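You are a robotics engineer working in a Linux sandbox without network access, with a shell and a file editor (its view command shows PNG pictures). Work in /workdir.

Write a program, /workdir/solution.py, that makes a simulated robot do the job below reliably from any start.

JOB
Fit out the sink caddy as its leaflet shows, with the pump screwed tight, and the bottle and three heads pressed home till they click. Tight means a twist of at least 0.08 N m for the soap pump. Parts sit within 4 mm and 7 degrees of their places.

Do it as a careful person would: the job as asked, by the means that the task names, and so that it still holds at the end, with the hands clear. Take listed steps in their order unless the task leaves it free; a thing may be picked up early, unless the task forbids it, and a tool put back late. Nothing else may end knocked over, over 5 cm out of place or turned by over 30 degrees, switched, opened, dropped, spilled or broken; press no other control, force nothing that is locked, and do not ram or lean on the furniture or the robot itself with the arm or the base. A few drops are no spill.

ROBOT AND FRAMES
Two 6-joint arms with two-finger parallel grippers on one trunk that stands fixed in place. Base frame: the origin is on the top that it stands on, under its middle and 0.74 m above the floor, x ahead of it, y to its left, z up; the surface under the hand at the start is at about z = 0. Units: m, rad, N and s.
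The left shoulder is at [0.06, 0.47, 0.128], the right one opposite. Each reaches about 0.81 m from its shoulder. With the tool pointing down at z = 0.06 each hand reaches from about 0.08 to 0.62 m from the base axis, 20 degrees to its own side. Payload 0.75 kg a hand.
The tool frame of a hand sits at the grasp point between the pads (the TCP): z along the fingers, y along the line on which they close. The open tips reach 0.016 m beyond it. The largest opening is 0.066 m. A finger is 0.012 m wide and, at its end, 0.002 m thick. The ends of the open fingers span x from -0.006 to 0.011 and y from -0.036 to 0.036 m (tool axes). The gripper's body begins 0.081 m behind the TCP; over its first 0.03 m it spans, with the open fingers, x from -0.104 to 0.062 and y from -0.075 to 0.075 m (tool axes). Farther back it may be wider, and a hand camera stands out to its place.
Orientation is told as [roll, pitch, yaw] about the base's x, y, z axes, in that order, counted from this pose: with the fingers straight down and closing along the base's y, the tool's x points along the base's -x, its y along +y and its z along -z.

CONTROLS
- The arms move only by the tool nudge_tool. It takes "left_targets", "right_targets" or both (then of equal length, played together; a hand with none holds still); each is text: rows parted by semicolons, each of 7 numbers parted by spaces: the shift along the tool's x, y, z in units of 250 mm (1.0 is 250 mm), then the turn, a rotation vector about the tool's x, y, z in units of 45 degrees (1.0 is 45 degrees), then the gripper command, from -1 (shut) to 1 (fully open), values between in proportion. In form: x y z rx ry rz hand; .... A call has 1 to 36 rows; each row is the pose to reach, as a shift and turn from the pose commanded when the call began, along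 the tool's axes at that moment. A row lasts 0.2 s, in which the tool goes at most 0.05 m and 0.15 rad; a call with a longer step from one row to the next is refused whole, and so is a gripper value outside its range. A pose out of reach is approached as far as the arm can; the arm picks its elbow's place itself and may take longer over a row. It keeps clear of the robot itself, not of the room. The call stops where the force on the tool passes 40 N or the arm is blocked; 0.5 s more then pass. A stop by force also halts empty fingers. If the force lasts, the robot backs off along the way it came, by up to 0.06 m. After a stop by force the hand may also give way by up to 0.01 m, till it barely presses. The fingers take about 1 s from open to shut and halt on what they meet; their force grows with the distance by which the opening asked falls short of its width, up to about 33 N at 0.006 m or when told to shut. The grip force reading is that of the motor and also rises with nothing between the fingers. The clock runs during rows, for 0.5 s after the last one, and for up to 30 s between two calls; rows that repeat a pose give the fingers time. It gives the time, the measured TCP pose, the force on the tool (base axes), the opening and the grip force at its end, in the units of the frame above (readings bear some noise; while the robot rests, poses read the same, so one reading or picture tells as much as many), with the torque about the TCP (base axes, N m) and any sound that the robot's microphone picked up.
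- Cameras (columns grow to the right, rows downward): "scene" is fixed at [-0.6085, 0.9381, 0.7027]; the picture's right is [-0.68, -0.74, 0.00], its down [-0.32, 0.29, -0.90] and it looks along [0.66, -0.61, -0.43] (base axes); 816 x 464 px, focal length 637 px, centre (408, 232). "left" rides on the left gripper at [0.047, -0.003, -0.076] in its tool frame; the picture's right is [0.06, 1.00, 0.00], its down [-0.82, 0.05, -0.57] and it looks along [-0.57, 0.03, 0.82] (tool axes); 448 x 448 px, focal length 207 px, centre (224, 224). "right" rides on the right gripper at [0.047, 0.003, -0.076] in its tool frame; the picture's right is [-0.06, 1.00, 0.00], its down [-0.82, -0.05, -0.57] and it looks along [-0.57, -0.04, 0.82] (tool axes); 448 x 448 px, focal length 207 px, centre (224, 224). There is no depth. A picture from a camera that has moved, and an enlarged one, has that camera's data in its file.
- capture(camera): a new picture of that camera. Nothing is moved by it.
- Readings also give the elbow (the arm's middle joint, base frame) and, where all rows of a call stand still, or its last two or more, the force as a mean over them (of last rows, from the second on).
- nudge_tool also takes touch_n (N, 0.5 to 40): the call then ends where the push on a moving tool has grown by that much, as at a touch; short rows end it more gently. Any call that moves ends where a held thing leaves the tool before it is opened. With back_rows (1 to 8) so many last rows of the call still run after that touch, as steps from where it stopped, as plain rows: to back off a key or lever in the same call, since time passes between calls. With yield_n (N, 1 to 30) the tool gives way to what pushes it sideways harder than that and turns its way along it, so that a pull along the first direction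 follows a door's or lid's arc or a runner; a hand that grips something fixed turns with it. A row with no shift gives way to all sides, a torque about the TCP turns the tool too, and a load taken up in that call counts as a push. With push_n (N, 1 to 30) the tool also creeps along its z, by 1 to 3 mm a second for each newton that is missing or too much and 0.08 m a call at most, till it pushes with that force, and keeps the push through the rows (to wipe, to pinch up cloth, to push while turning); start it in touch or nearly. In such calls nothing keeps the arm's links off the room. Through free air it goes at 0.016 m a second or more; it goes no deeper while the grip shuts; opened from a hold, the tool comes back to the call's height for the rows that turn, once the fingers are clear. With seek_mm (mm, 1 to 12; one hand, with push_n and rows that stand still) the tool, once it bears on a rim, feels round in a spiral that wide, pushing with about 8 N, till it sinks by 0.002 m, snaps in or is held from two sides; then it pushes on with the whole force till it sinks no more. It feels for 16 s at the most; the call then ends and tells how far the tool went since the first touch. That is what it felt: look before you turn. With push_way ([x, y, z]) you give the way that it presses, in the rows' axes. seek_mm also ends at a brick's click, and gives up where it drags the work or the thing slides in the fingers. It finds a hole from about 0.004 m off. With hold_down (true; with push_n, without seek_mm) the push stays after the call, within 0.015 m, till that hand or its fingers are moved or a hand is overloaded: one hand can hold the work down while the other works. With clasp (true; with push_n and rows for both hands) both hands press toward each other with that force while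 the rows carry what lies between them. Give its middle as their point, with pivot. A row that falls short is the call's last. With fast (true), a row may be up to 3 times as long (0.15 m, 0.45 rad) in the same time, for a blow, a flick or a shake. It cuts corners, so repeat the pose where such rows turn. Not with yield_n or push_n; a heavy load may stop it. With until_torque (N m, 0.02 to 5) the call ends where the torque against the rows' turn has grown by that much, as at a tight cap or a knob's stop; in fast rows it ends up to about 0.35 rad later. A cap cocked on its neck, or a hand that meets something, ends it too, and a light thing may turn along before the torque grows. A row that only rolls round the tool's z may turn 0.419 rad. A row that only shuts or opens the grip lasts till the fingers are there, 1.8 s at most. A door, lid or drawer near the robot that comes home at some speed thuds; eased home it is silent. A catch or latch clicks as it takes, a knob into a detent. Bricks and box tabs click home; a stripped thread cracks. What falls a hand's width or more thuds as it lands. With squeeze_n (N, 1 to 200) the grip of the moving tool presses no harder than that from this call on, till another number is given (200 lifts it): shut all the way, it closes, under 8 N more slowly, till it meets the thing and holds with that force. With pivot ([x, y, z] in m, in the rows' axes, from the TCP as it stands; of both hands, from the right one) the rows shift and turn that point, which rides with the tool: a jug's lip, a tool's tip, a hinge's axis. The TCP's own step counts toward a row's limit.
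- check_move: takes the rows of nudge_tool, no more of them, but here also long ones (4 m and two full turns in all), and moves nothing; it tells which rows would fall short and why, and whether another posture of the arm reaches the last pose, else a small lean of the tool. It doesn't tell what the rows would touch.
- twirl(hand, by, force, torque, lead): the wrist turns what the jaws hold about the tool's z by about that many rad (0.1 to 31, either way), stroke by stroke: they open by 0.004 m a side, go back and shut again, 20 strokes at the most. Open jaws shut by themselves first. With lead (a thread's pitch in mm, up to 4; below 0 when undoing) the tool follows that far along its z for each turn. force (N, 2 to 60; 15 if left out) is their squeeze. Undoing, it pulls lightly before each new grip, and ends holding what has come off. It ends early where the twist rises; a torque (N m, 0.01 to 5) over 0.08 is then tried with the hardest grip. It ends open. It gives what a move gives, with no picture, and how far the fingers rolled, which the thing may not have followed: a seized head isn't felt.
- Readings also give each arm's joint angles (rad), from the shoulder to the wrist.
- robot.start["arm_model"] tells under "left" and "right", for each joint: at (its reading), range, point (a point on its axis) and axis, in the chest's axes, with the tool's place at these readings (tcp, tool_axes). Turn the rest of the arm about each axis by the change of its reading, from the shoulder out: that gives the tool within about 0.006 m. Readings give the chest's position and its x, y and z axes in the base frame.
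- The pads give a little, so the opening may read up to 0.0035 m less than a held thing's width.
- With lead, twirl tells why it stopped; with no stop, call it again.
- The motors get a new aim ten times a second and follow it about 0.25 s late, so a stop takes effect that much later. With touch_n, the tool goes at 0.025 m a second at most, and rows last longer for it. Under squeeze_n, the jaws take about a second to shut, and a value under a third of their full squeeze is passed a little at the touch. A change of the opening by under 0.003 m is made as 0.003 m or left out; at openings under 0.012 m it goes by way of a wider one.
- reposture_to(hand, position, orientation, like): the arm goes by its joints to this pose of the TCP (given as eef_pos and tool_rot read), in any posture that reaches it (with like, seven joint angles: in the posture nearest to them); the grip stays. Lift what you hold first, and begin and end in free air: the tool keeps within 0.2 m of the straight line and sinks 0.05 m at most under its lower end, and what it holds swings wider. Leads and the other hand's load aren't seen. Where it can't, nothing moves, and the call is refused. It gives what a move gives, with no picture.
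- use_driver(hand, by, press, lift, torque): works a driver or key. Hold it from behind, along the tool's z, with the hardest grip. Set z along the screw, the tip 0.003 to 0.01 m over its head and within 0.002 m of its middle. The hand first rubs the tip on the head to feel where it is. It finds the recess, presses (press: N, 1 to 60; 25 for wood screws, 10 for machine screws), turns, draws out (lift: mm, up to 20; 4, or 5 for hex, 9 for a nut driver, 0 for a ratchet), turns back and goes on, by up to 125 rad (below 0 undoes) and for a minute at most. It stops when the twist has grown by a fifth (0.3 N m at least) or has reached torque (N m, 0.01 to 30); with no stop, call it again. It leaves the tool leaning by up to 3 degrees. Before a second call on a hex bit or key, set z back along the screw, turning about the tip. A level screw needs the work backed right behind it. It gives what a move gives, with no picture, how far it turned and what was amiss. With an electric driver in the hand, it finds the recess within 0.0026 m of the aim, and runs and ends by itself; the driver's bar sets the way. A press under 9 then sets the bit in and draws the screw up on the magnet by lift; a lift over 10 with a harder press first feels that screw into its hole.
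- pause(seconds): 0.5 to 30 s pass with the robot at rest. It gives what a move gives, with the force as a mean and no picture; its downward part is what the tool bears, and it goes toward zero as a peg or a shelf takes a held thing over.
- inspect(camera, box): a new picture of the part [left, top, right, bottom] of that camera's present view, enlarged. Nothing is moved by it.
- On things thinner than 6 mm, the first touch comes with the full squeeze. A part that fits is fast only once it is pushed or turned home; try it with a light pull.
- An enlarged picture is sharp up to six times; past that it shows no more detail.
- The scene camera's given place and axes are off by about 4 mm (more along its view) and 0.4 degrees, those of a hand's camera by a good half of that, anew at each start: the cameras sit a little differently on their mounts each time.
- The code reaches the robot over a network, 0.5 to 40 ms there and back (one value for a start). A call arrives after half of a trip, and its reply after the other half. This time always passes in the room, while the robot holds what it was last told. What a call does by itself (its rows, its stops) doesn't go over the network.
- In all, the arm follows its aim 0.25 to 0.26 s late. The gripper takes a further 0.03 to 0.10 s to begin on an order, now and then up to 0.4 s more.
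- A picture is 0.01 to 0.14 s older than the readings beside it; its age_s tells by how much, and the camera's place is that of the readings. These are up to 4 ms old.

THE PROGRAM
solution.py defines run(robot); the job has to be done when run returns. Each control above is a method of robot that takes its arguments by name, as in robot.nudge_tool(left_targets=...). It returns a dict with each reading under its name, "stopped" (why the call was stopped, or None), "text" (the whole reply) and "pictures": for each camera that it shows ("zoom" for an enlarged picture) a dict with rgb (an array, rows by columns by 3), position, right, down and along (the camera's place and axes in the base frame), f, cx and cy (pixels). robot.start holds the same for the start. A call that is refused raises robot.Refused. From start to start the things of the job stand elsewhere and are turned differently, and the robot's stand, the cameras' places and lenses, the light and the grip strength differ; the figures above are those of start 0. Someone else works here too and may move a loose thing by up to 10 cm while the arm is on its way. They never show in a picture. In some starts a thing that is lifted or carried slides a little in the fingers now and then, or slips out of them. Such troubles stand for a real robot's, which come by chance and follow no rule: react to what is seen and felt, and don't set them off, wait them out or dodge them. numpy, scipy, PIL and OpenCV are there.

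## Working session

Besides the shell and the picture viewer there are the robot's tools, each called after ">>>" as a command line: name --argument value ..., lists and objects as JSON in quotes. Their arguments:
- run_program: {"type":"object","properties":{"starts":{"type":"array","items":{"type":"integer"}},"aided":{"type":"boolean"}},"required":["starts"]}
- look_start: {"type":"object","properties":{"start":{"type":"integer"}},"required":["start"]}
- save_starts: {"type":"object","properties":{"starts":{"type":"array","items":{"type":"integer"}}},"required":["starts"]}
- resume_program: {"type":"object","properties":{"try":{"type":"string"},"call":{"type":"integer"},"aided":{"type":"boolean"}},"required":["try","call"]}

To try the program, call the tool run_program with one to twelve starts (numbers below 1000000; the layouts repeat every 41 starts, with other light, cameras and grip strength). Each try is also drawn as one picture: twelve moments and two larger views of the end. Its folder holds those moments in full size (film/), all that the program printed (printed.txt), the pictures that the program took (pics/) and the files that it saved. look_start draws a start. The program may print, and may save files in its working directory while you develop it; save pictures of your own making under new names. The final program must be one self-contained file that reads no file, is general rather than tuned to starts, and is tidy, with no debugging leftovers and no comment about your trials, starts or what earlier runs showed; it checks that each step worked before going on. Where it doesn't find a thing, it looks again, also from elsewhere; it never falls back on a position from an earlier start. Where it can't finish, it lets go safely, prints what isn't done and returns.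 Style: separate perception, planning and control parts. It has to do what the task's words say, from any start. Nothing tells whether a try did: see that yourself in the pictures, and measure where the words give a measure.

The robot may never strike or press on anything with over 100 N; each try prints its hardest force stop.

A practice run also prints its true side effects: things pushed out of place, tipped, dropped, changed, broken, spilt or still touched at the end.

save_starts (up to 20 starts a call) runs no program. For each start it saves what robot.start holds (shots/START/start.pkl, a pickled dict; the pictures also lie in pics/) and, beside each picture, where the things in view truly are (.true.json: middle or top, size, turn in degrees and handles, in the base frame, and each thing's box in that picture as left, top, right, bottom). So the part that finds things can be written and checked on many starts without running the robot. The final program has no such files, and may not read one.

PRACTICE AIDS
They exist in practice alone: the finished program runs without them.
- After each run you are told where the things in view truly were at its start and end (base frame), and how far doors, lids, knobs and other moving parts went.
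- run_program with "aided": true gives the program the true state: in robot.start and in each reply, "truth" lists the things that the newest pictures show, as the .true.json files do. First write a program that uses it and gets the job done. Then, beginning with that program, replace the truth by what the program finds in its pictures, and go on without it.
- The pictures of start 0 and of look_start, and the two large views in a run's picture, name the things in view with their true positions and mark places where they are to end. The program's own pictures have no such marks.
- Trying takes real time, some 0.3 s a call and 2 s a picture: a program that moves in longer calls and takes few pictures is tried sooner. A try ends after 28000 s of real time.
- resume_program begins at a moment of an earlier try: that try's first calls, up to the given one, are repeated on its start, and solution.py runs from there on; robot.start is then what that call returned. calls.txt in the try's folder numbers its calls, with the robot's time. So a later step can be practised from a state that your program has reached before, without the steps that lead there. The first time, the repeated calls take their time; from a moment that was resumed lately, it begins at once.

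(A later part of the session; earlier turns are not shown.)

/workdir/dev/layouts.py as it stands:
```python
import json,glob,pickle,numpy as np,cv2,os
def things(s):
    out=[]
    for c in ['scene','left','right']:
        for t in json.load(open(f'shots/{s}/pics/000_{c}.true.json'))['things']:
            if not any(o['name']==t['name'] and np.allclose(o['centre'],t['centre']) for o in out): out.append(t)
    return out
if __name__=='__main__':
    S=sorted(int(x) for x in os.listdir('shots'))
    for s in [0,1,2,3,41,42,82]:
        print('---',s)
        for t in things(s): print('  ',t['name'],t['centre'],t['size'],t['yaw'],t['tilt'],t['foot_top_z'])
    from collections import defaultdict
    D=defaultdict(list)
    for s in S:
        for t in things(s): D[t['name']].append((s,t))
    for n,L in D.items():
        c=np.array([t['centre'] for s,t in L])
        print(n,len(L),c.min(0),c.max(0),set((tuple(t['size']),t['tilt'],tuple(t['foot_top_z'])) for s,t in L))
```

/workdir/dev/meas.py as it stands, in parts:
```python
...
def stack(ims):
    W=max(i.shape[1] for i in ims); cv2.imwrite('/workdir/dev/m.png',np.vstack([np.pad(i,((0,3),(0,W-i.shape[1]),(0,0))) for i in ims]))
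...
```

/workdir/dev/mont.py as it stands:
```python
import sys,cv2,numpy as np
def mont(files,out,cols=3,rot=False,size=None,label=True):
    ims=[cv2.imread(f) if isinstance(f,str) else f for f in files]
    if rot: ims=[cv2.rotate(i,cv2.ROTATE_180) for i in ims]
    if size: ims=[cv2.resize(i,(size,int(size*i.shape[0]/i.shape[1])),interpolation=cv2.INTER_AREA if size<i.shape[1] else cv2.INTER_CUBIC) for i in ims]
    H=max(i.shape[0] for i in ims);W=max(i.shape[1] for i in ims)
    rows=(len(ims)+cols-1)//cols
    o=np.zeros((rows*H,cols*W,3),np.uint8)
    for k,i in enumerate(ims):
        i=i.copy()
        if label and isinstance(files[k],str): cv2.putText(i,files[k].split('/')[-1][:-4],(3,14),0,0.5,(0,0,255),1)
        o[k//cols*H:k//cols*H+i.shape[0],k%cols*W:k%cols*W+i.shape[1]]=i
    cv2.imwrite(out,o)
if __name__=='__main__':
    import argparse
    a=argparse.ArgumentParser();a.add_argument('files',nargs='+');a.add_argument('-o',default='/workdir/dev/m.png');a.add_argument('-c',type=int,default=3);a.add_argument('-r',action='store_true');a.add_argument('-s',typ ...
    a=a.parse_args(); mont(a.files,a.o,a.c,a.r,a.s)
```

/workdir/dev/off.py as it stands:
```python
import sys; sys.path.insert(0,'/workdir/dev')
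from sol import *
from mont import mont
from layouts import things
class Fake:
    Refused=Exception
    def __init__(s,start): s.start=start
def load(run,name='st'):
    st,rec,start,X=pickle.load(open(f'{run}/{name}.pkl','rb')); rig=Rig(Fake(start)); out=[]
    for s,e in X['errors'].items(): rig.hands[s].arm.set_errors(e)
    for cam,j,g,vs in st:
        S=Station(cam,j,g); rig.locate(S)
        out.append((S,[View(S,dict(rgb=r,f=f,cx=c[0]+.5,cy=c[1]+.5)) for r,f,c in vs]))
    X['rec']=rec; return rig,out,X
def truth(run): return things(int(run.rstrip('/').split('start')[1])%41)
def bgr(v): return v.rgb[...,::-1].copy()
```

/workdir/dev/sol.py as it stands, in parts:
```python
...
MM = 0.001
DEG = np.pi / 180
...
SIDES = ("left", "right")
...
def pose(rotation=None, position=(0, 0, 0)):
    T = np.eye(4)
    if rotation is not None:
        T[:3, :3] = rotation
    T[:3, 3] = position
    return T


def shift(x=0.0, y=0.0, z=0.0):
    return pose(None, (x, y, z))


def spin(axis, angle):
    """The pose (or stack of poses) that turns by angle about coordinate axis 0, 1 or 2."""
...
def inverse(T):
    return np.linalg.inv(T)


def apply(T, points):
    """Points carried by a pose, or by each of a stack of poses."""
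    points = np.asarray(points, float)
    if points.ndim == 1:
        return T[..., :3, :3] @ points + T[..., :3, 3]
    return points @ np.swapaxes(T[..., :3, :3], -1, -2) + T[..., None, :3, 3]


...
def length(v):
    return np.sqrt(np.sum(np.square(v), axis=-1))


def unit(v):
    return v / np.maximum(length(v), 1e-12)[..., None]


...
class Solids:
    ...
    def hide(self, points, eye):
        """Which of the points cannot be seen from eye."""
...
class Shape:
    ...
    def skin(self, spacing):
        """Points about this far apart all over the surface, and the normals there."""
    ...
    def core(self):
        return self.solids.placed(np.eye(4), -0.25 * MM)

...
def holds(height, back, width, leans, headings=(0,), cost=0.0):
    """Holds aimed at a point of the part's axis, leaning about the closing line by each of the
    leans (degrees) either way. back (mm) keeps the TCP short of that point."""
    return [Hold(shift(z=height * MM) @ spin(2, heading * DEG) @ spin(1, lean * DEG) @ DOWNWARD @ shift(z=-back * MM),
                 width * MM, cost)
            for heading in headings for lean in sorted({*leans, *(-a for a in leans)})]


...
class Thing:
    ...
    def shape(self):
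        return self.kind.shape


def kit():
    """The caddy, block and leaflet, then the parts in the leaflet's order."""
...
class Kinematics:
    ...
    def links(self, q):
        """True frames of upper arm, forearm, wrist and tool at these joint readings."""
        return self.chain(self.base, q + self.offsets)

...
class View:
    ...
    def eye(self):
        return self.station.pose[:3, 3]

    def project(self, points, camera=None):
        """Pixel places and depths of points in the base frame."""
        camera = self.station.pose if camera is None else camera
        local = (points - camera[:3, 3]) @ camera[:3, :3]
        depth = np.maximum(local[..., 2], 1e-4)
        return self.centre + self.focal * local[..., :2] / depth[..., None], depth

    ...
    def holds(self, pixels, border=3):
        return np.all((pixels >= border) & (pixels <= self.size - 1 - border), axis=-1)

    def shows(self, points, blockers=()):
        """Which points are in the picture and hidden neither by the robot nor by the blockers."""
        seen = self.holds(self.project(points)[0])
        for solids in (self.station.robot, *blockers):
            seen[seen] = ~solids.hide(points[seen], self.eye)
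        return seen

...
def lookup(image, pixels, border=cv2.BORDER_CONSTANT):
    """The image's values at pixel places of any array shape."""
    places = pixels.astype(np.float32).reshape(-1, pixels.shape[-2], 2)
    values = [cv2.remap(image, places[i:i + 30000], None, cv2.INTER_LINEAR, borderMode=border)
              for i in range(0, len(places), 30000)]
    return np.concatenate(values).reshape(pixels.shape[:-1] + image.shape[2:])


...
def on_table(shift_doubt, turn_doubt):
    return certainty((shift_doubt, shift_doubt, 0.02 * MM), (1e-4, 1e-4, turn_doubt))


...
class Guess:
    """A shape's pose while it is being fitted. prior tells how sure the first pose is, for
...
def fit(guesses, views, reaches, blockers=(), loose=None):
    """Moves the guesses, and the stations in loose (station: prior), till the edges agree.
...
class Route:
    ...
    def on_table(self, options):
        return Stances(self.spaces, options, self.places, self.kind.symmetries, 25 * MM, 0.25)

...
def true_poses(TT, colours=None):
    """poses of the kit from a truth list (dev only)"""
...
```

```bash
cd /workdir; python3 - <<'E'
import sys; sys.path.insert(0,'dev')
from off import *
rig,G,X=load('runs/017_start2')
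for side,path,aim,q,stop in X['rec']:
    if stop:
        a=rig.hands[side].arm
        print(side,'from',path[0],'to',path[-1],'at',q)
        u,f,w,t=a.links(q); print('elbow',f[:3,3],'wrist',w[:3,3],'tool',t[:3,3])
        k=np.argmin(length(path-q)); print(k,len(path),path[k])
# range of elbows reached without stop
for side in SIDES:
    E=[]
    import glob
    for r in glob.glob('runs/017*')+['runs/014_start12','runs/014_start21','runs/016_start4']:
        st,rec,start,X=pickle.load(open(r+'/st.pkl','rb'))
        for s,path,aim,q,stop in rec:
            if s==side and not stop: E.append(rig.hands[s].arm.links(path)[1][:,:3,3])
    E=np.vstack(E); print(side,E.min(0),E.max(0))
E
python3 - <<'E'
import pickle
s=pickle.load(open('/workdir/shots/0/start.pkl','rb')); print(s['arm_model']['right'])
E
```

```text
right from [ 1.9  -0.18  2.02 -1.05  1.2  -1.96] to [ 0.96 -0.46  1.97  0.17  0.89  0.35] at [ 1.08 -0.39  1.97  0.03  0.92  0.09]
elbow [ 0.04 -0.52  0.43] wrist [ 0.18 -0.25  0.43] tool [ 0.23 -0.15  0.27]
82 94 [ 1.06 -0.43  1.98  0.04  0.93  0.09]
left [-0.06  0.2   0.28] [0.23 0.61 0.44]
right [-0.07 -0.57  0.29] [ 0.25 -0.21  0.44]
{'at': [0.92415, 0.36914, 0.0, 1.07792, -0.00017, 1.7085, 0.91839], 'range': [[-3.05433, 3.05433], [-1.81514, 1.22173], [0.0, 0.0], [0.03491, 3.10669], [-3.05433, 3.05433], [-1.8326, 2.19911], [-3.05433, 3.05433]], 'point': [[0.06, -0.47, -0.048], [0.06, -0.47, 0.0], [0.06, -0.47, 0.0], [0.1587, -0.3393, 0.2583], [0.2783, -0.1809, 0.283], [0.3381, -0.1017, 0.2953], [0.3372, -0.1029, 0.1906]], 'axis': [[0.0, 0.0, 1.0], [-0.7981, 0.6026, 0.0], [0.0, 0.0, 0.0], [-0.7981, 0.6026, 0.0], [0.598, 0.792, 0.1233], [-0.7981, 0.6026, -0.0002], [-0.0083, -0.0113, -0.9999]], 'slides': [False, False, False, False, False, False, False], 'tcp':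 [0.3365, -0.1039, 0.0956], 'tool_axes': [[-1.0, -0.0048, 0.0076], [-0.0049, 0.9999, -0.0113], [-0.0075, -0.0113, -0.9999]]}
```

View /workdir/runs/017_start2/film.png

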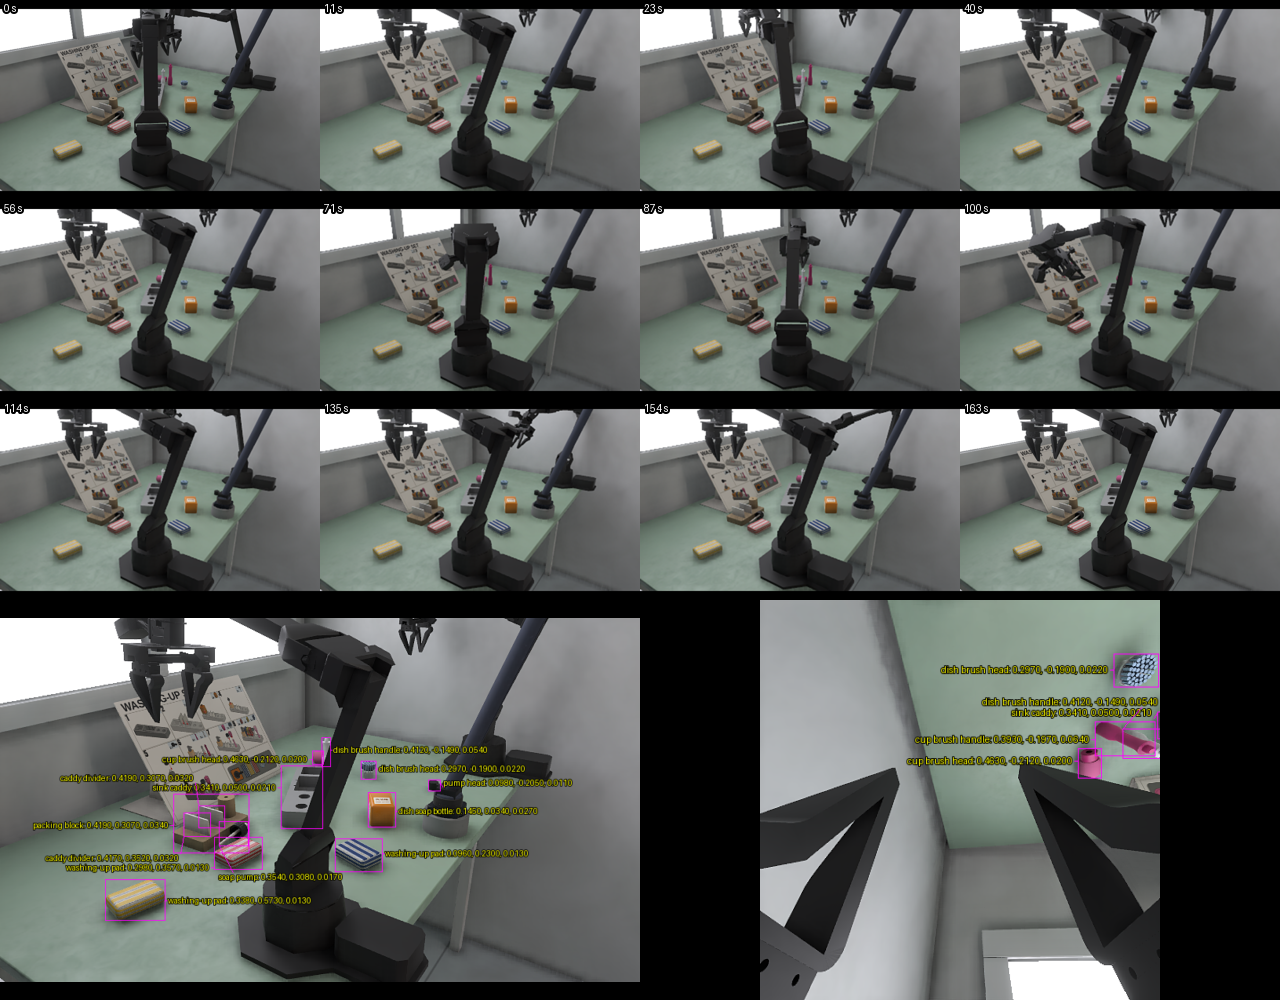

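```bash
cd /workdir; rm dev/m.png; cat > dev/t22.py <<'E'
from off import *
ims=[]
for r in sys.argv[1:]:
    rig,G,X=load(r)
    x=np.arange(0.9,-0.2,-0.0025); y=np.arange(0.85,-0.85,-0.0025)
    P=np.stack(np.broadcast_arrays(x[:,None],y[None],0.),-1); best=np.full(P.shape[:2],9.); out=np.zeros(P.shape,np.uint8)
    for S,vs in G[:12]:
        v=vs[0]; px,d=v.project(P); ok=v.holds(px)&(d>.05)&(px[...,1]<185)
        c=np.where(ok,length(P-v.eye),9); im=lookup(v.rgb,px); m=c<best; out[m]=im[m]; best[m]=c[m]
    out=out[...,::-1].copy()
    for yy in (-.6,-.7,.7): cv2.line(out,(int((.85-yy)/.0025),0),(int((.85-yy)/.0025),440),(0,0,255))
    ims.append(out)
mont(ims,'dev/m.png',2)
E
python3 dev/t22.py runs/017_start*
```

```text
(no output)
```

View /workdir/dev/m.png

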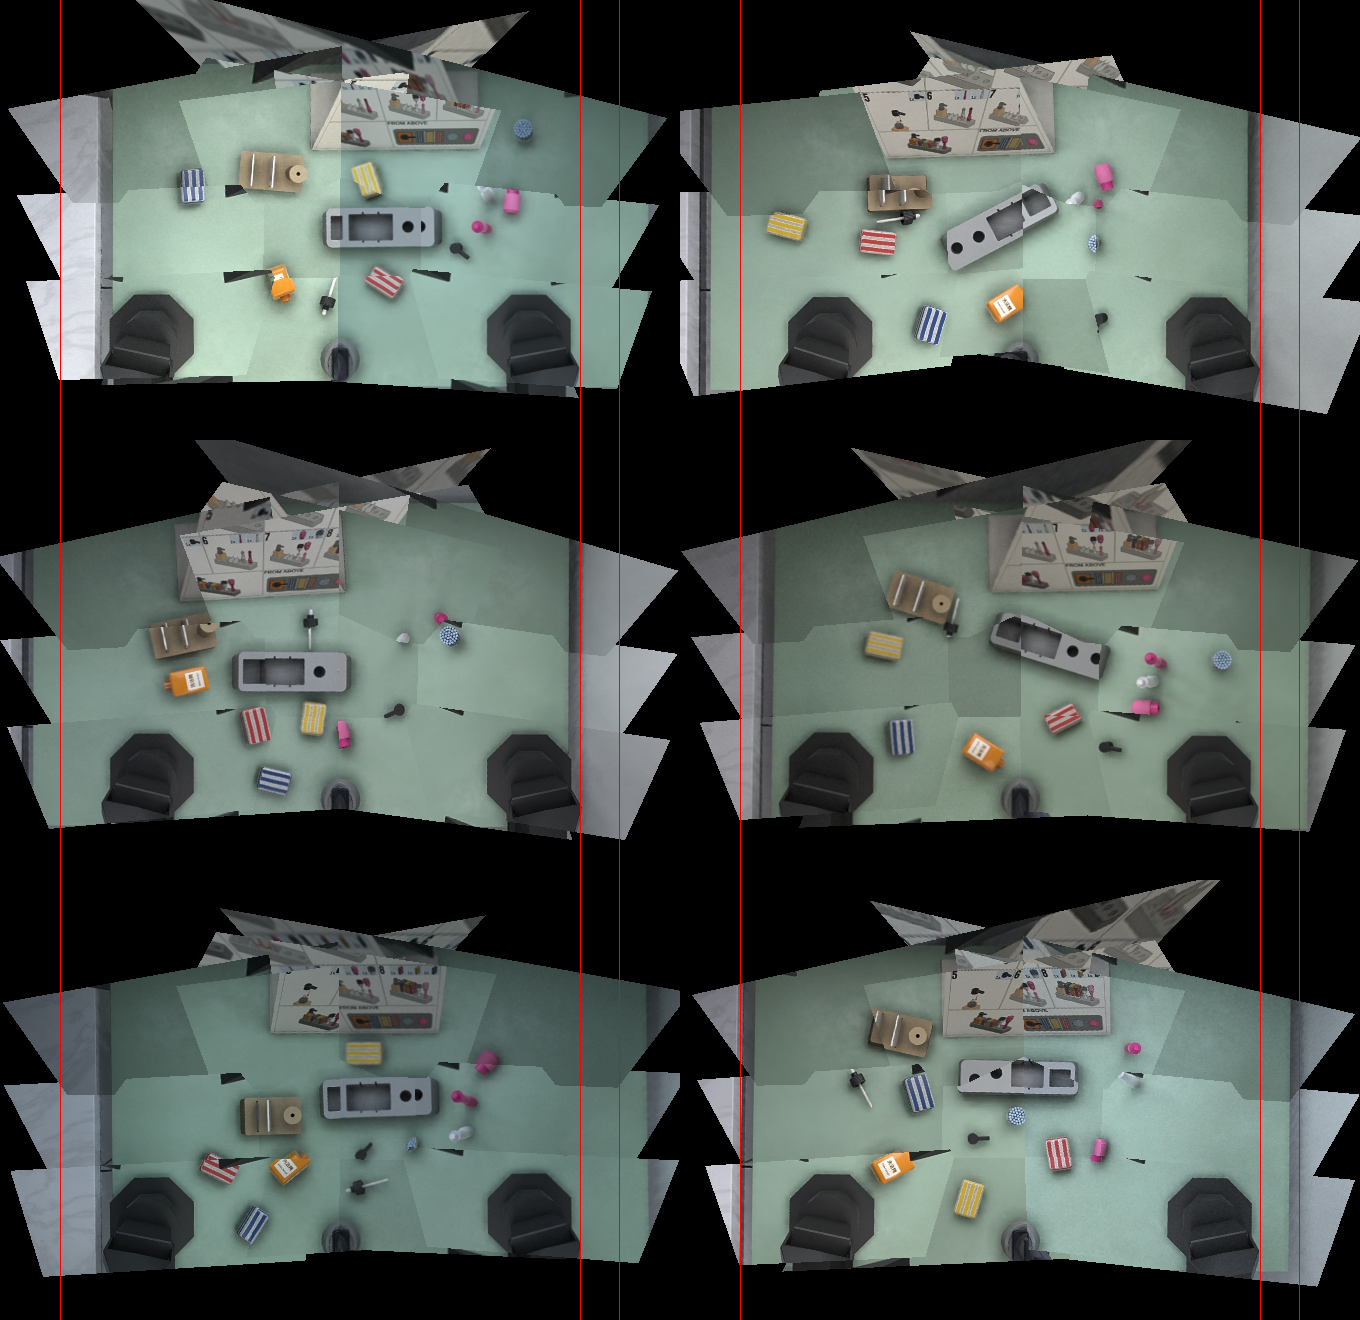

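```bash
cd /workdir
rm dev/m.png; cat > dev/t23.py <<'E'
from off import *
from collections import defaultdict
D=defaultdict(list)
def feat(v):
    im=v.rgb.astype(np.float32)+8; L=np.log(im); f=np.dstack([L[...,0]-L[...,1],L[...,2]-L[...,1],L[...,1]])
    m=(f[...,0]<-.07)&(f[...,0]>-.45)&(f[...,2]>4)&(f[...,1]<0.03)
    t=np.median(f[m],0); return f-t,t
for r in sorted(glob.glob('runs/017*'))+['runs/014_start12','runs/014_start21','runs/016_start4']:
    rig,G,X=load(r); views=[v for S,vs in G[:12] for v in vs[1:]]; P=true_poses(truth(r)); K=kit()
    off=X['caddy'][:3,3]-P['caddy'][:3,3]; F={v:feat(v) for v in views}
    print(r,np.median([F[v][1] for v in views[:12]],0),np.median([F[v][1] for v in views[12:]],0),end=' ')
    for n,T in P.items():
        if n=='leaflet': continue
        sh=K[n].shape; c=apply(T,sh.centre); vs=[v for v in views if v.shows(c[None])[0]]
        gs=[Guess(sh,shift(*off)@U@T,on_table(5*MM,3*DEG)) for U in (np.eye(4),shift(*c)@spin(2,np.pi)@shift(*-c))]
        for g in gs: fit([g],vs,np.array([7,4,2])*MM)
        g=max(gs,key=lambda g:g.support); print('%.2f'%g.support,end=' ')
        if g.support<.6: continue
        pts,nr=sh.skin(3*MM); W=apply(g.pose,pts); N=nr@g.pose[:3,:3].T
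        for v in vs:
            ok=(np.sum(unit(v.eye-W)*N,1)>.5)&v.shows(W)&~sh.core.hide(pts,apply(inverse(g.pose),v.eye))
            if ok.sum()<5: continue
            f=lookup(F[v][0],v.project(W[ok])[0])
            nm=n
            if 'pad' in n: m=np.median(f,0); nm='pad '+('blue' if np.mean(f[:,1])>.25 else 'red' if np.mean(f[:,0])>.55 else 'yellow')
            D[nm.replace('first ','').replace('second ','')].append(f)
    print()
    for v in views:
        f=F[v][0][::7,::7].reshape(-1,3); D['table'].append(f[length(f[:,:2])<.12])
ims=[]
for n,L in D.items():
    f=np.vstack(L); im=np.zeros((220,440,3),np.uint8)
    for k,(i,j,ri,rj) in enumerate([(0,1,(-.7,2),(-1.7,1.2)),(0,2,(-.7,2),(-2,.9))]):
        h=np.histogram2d(f[:,j],f[:,i],110,[rj,ri])[0][::-1]; h=cv2.resize((255*(h/h.max())**.35).astype(np.uint8),(220,220),interpolation=0)
        im[:,220*k:220*k+220]=h[...,None]
        for a in (0,1): cv2.line(im,(220*k+int((a-ri[0])/(ri[1]-ri[0])*220),0),(220*k+int((a-ri[0])/(ri[1]-ri[0])*220),220),(0,90,0))
        for b in (0,-1): y=int((rj[1]-b)/(rj[1]-rj[0])*220); cv2.line(im,(220*k,y),(220*k+220,y),(0,90,0))
    cv2.putText(im,n,(3,14),0,.5,(0,0,255)); ims.append(im)
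    _,lab,cen=cv2.kmeans(f.astype(np.float32)*np.float32([1,1,.4]),3,None,(3,30,1e-3),3,cv2.KMEANS_PP_CENTERS)
    print(n,' | '.join('%s %.2f'%((c/[1,1,.4]).round(2),np.mean(lab==k)) for k,c in enumerate(cen)))
mont(ims,'dev/m.png',3)
E
python3 dev/t23.py
```

```text
runs/017_start1 [-0.14 -0.1   5.15] [-0.19 -0.06  5.07] 0.98 0.65 0.60 0.62 0.31 0.11 0.86 0.94 0.90 0.90 0.87 0.76 0.68 0.77 
runs/017_start2 [-0.13 -0.09  5.03] [-0.15 -0.1   5.04] 0.97 0.50 0.51 0.20 0.30 0.13 0.82 0.81 0.96 0.80 0.78 0.53 0.71 0.66 
runs/017_start3 [-0.16 -0.07  4.89] [-0.15 -0.08  4.95] 0.98 0.64 0.55 0.57 0.83 0.19 0.86 0.77 0.96 0.80 0.89 0.62 0.75 0.71 
runs/017_start5 [-0.13 -0.11  4.84] [-0.14 -0.11  4.86] 0.95 0.53 0.54 0.32 0.53 0.13 0.89 0.93 0.85 0.69 0.81 0.50 0.76 0.77 
runs/017_start7 [-0.22 -0.07  4.84] [-0.21 -0.05  4.8 ] 0.98 0.62 0.63 0.10 0.24 0.15 0.89 0.93 0.91 0.79 0.86 0.61 0.70 0.82 
runs/017_start8 [-0.14 -0.1   4.93] [-0.18 -0.05  5.04] 0.97 0.42 0.56 0.18 0.12 0.18 0.88 0.96 0.87 0.86 0.94 0.70 0.75 0.78 
runs/014_start12 [-0.13 -0.1   4.9 ] [-0.19 -0.08  5.06] 0.95 0.51 0.61 0.68 0.12 0.70 0.81 0.99 0.96 0.80 0.90 0.59 0.78 0.61 
runs/014_start21 [-0.15 -0.07  4.9 ] [-0.16 -0.08  4.99] 0.99 0.71 0.50 0.11 0.87 0.10 0.79 0.75 0.90 0.79 0.83 0.69 0.79 0.66 
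runs/016_start4 [-0.21 -0.06  4.86] [-0.21 -0.06  4.93] 0.64 0.52 0.44 0.27 0.61 0.17 0.31 0.39 0.72 0.63 0.52 0.67 0.67 
caddy [ 0.12  0.11 -0.57] 0.25 | [ 0.12  0.11 -0.04] 0.62 | [ 0.12  0.11 -1.16] 0.12
divider [ 0.17  0.04 -0.23] 0.48 | [ 0.21 -0.03 -0.52] 0.26 | [0.15 0.08 0.25] 0.26
pad yellow [ 0.15  0.05 -0.07] 0.68 | [ 0.3  -0.79  0.04] 0.26 | [ 0.87  0.08 -0.67] 0.06
pad blue [-0.17  0.56 -0.85] 0.31 | [0.12 0.11 0.03] 0.47 | [-0.02  0.36 -0.54] 0.22
dish handle [0.11 0.11 0.21] 0.46 | [ 0.97  0.57 -1.05] 0.05 | [ 0.1   0.09 -0.09] 0.49
cup handle [ 1.12  0.68 -1.08] 0.50 | [ 0.29  0.16 -0.17] 0.11 | [ 0.92  0.52 -1.02] 0.39
bottle [ 0.5  -0.44 -0.29] 0.26 | [0.2  0.02 0.19] 0.28 | [ 0.6  -0.88 -0.34] 0.46
pump [ 0.1   0.09 -1.39] 0.28 | [0.12 0.06 0.1 ] 0.33 | [ 0.12  0.11 -0.92] 0.39
pump head [ 0.01  0.04 -1.38] 0.14 | [ 0.12  0.11 -1.03] 0.71 | [ 0.03  0.03 -0.57] 0.15
dish head [0.02 0.18 0.03] 0.64 | [-0.03  0.22 -0.44] 0.28 | [-0.26  0.41 -1.15] 0.09
cup head [ 0.73  0.42 -0.47] 0.80 | [ 0.2   0.13 -0.03] 0.02 | [ 1.12  0.69 -0.96] 0.18
block [ 0.24 -0.09 -0.57] 0.25 | [ 0.15  0.04 -0.16] 0.23 | [ 0.25 -0.09 -0.2 ] 0.52
table [-0. -0.  0.] 0.85 | [ 0.06  0.05 -1.21] 0.06 | [ 0.02  0.   -0.36] 0.10
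pad red [ 1.06  0.09 -0.88] 0.28 | [0.19 0.08 0.02] 0.43 | [ 0.63  0.08 -0.58] 0.29
```

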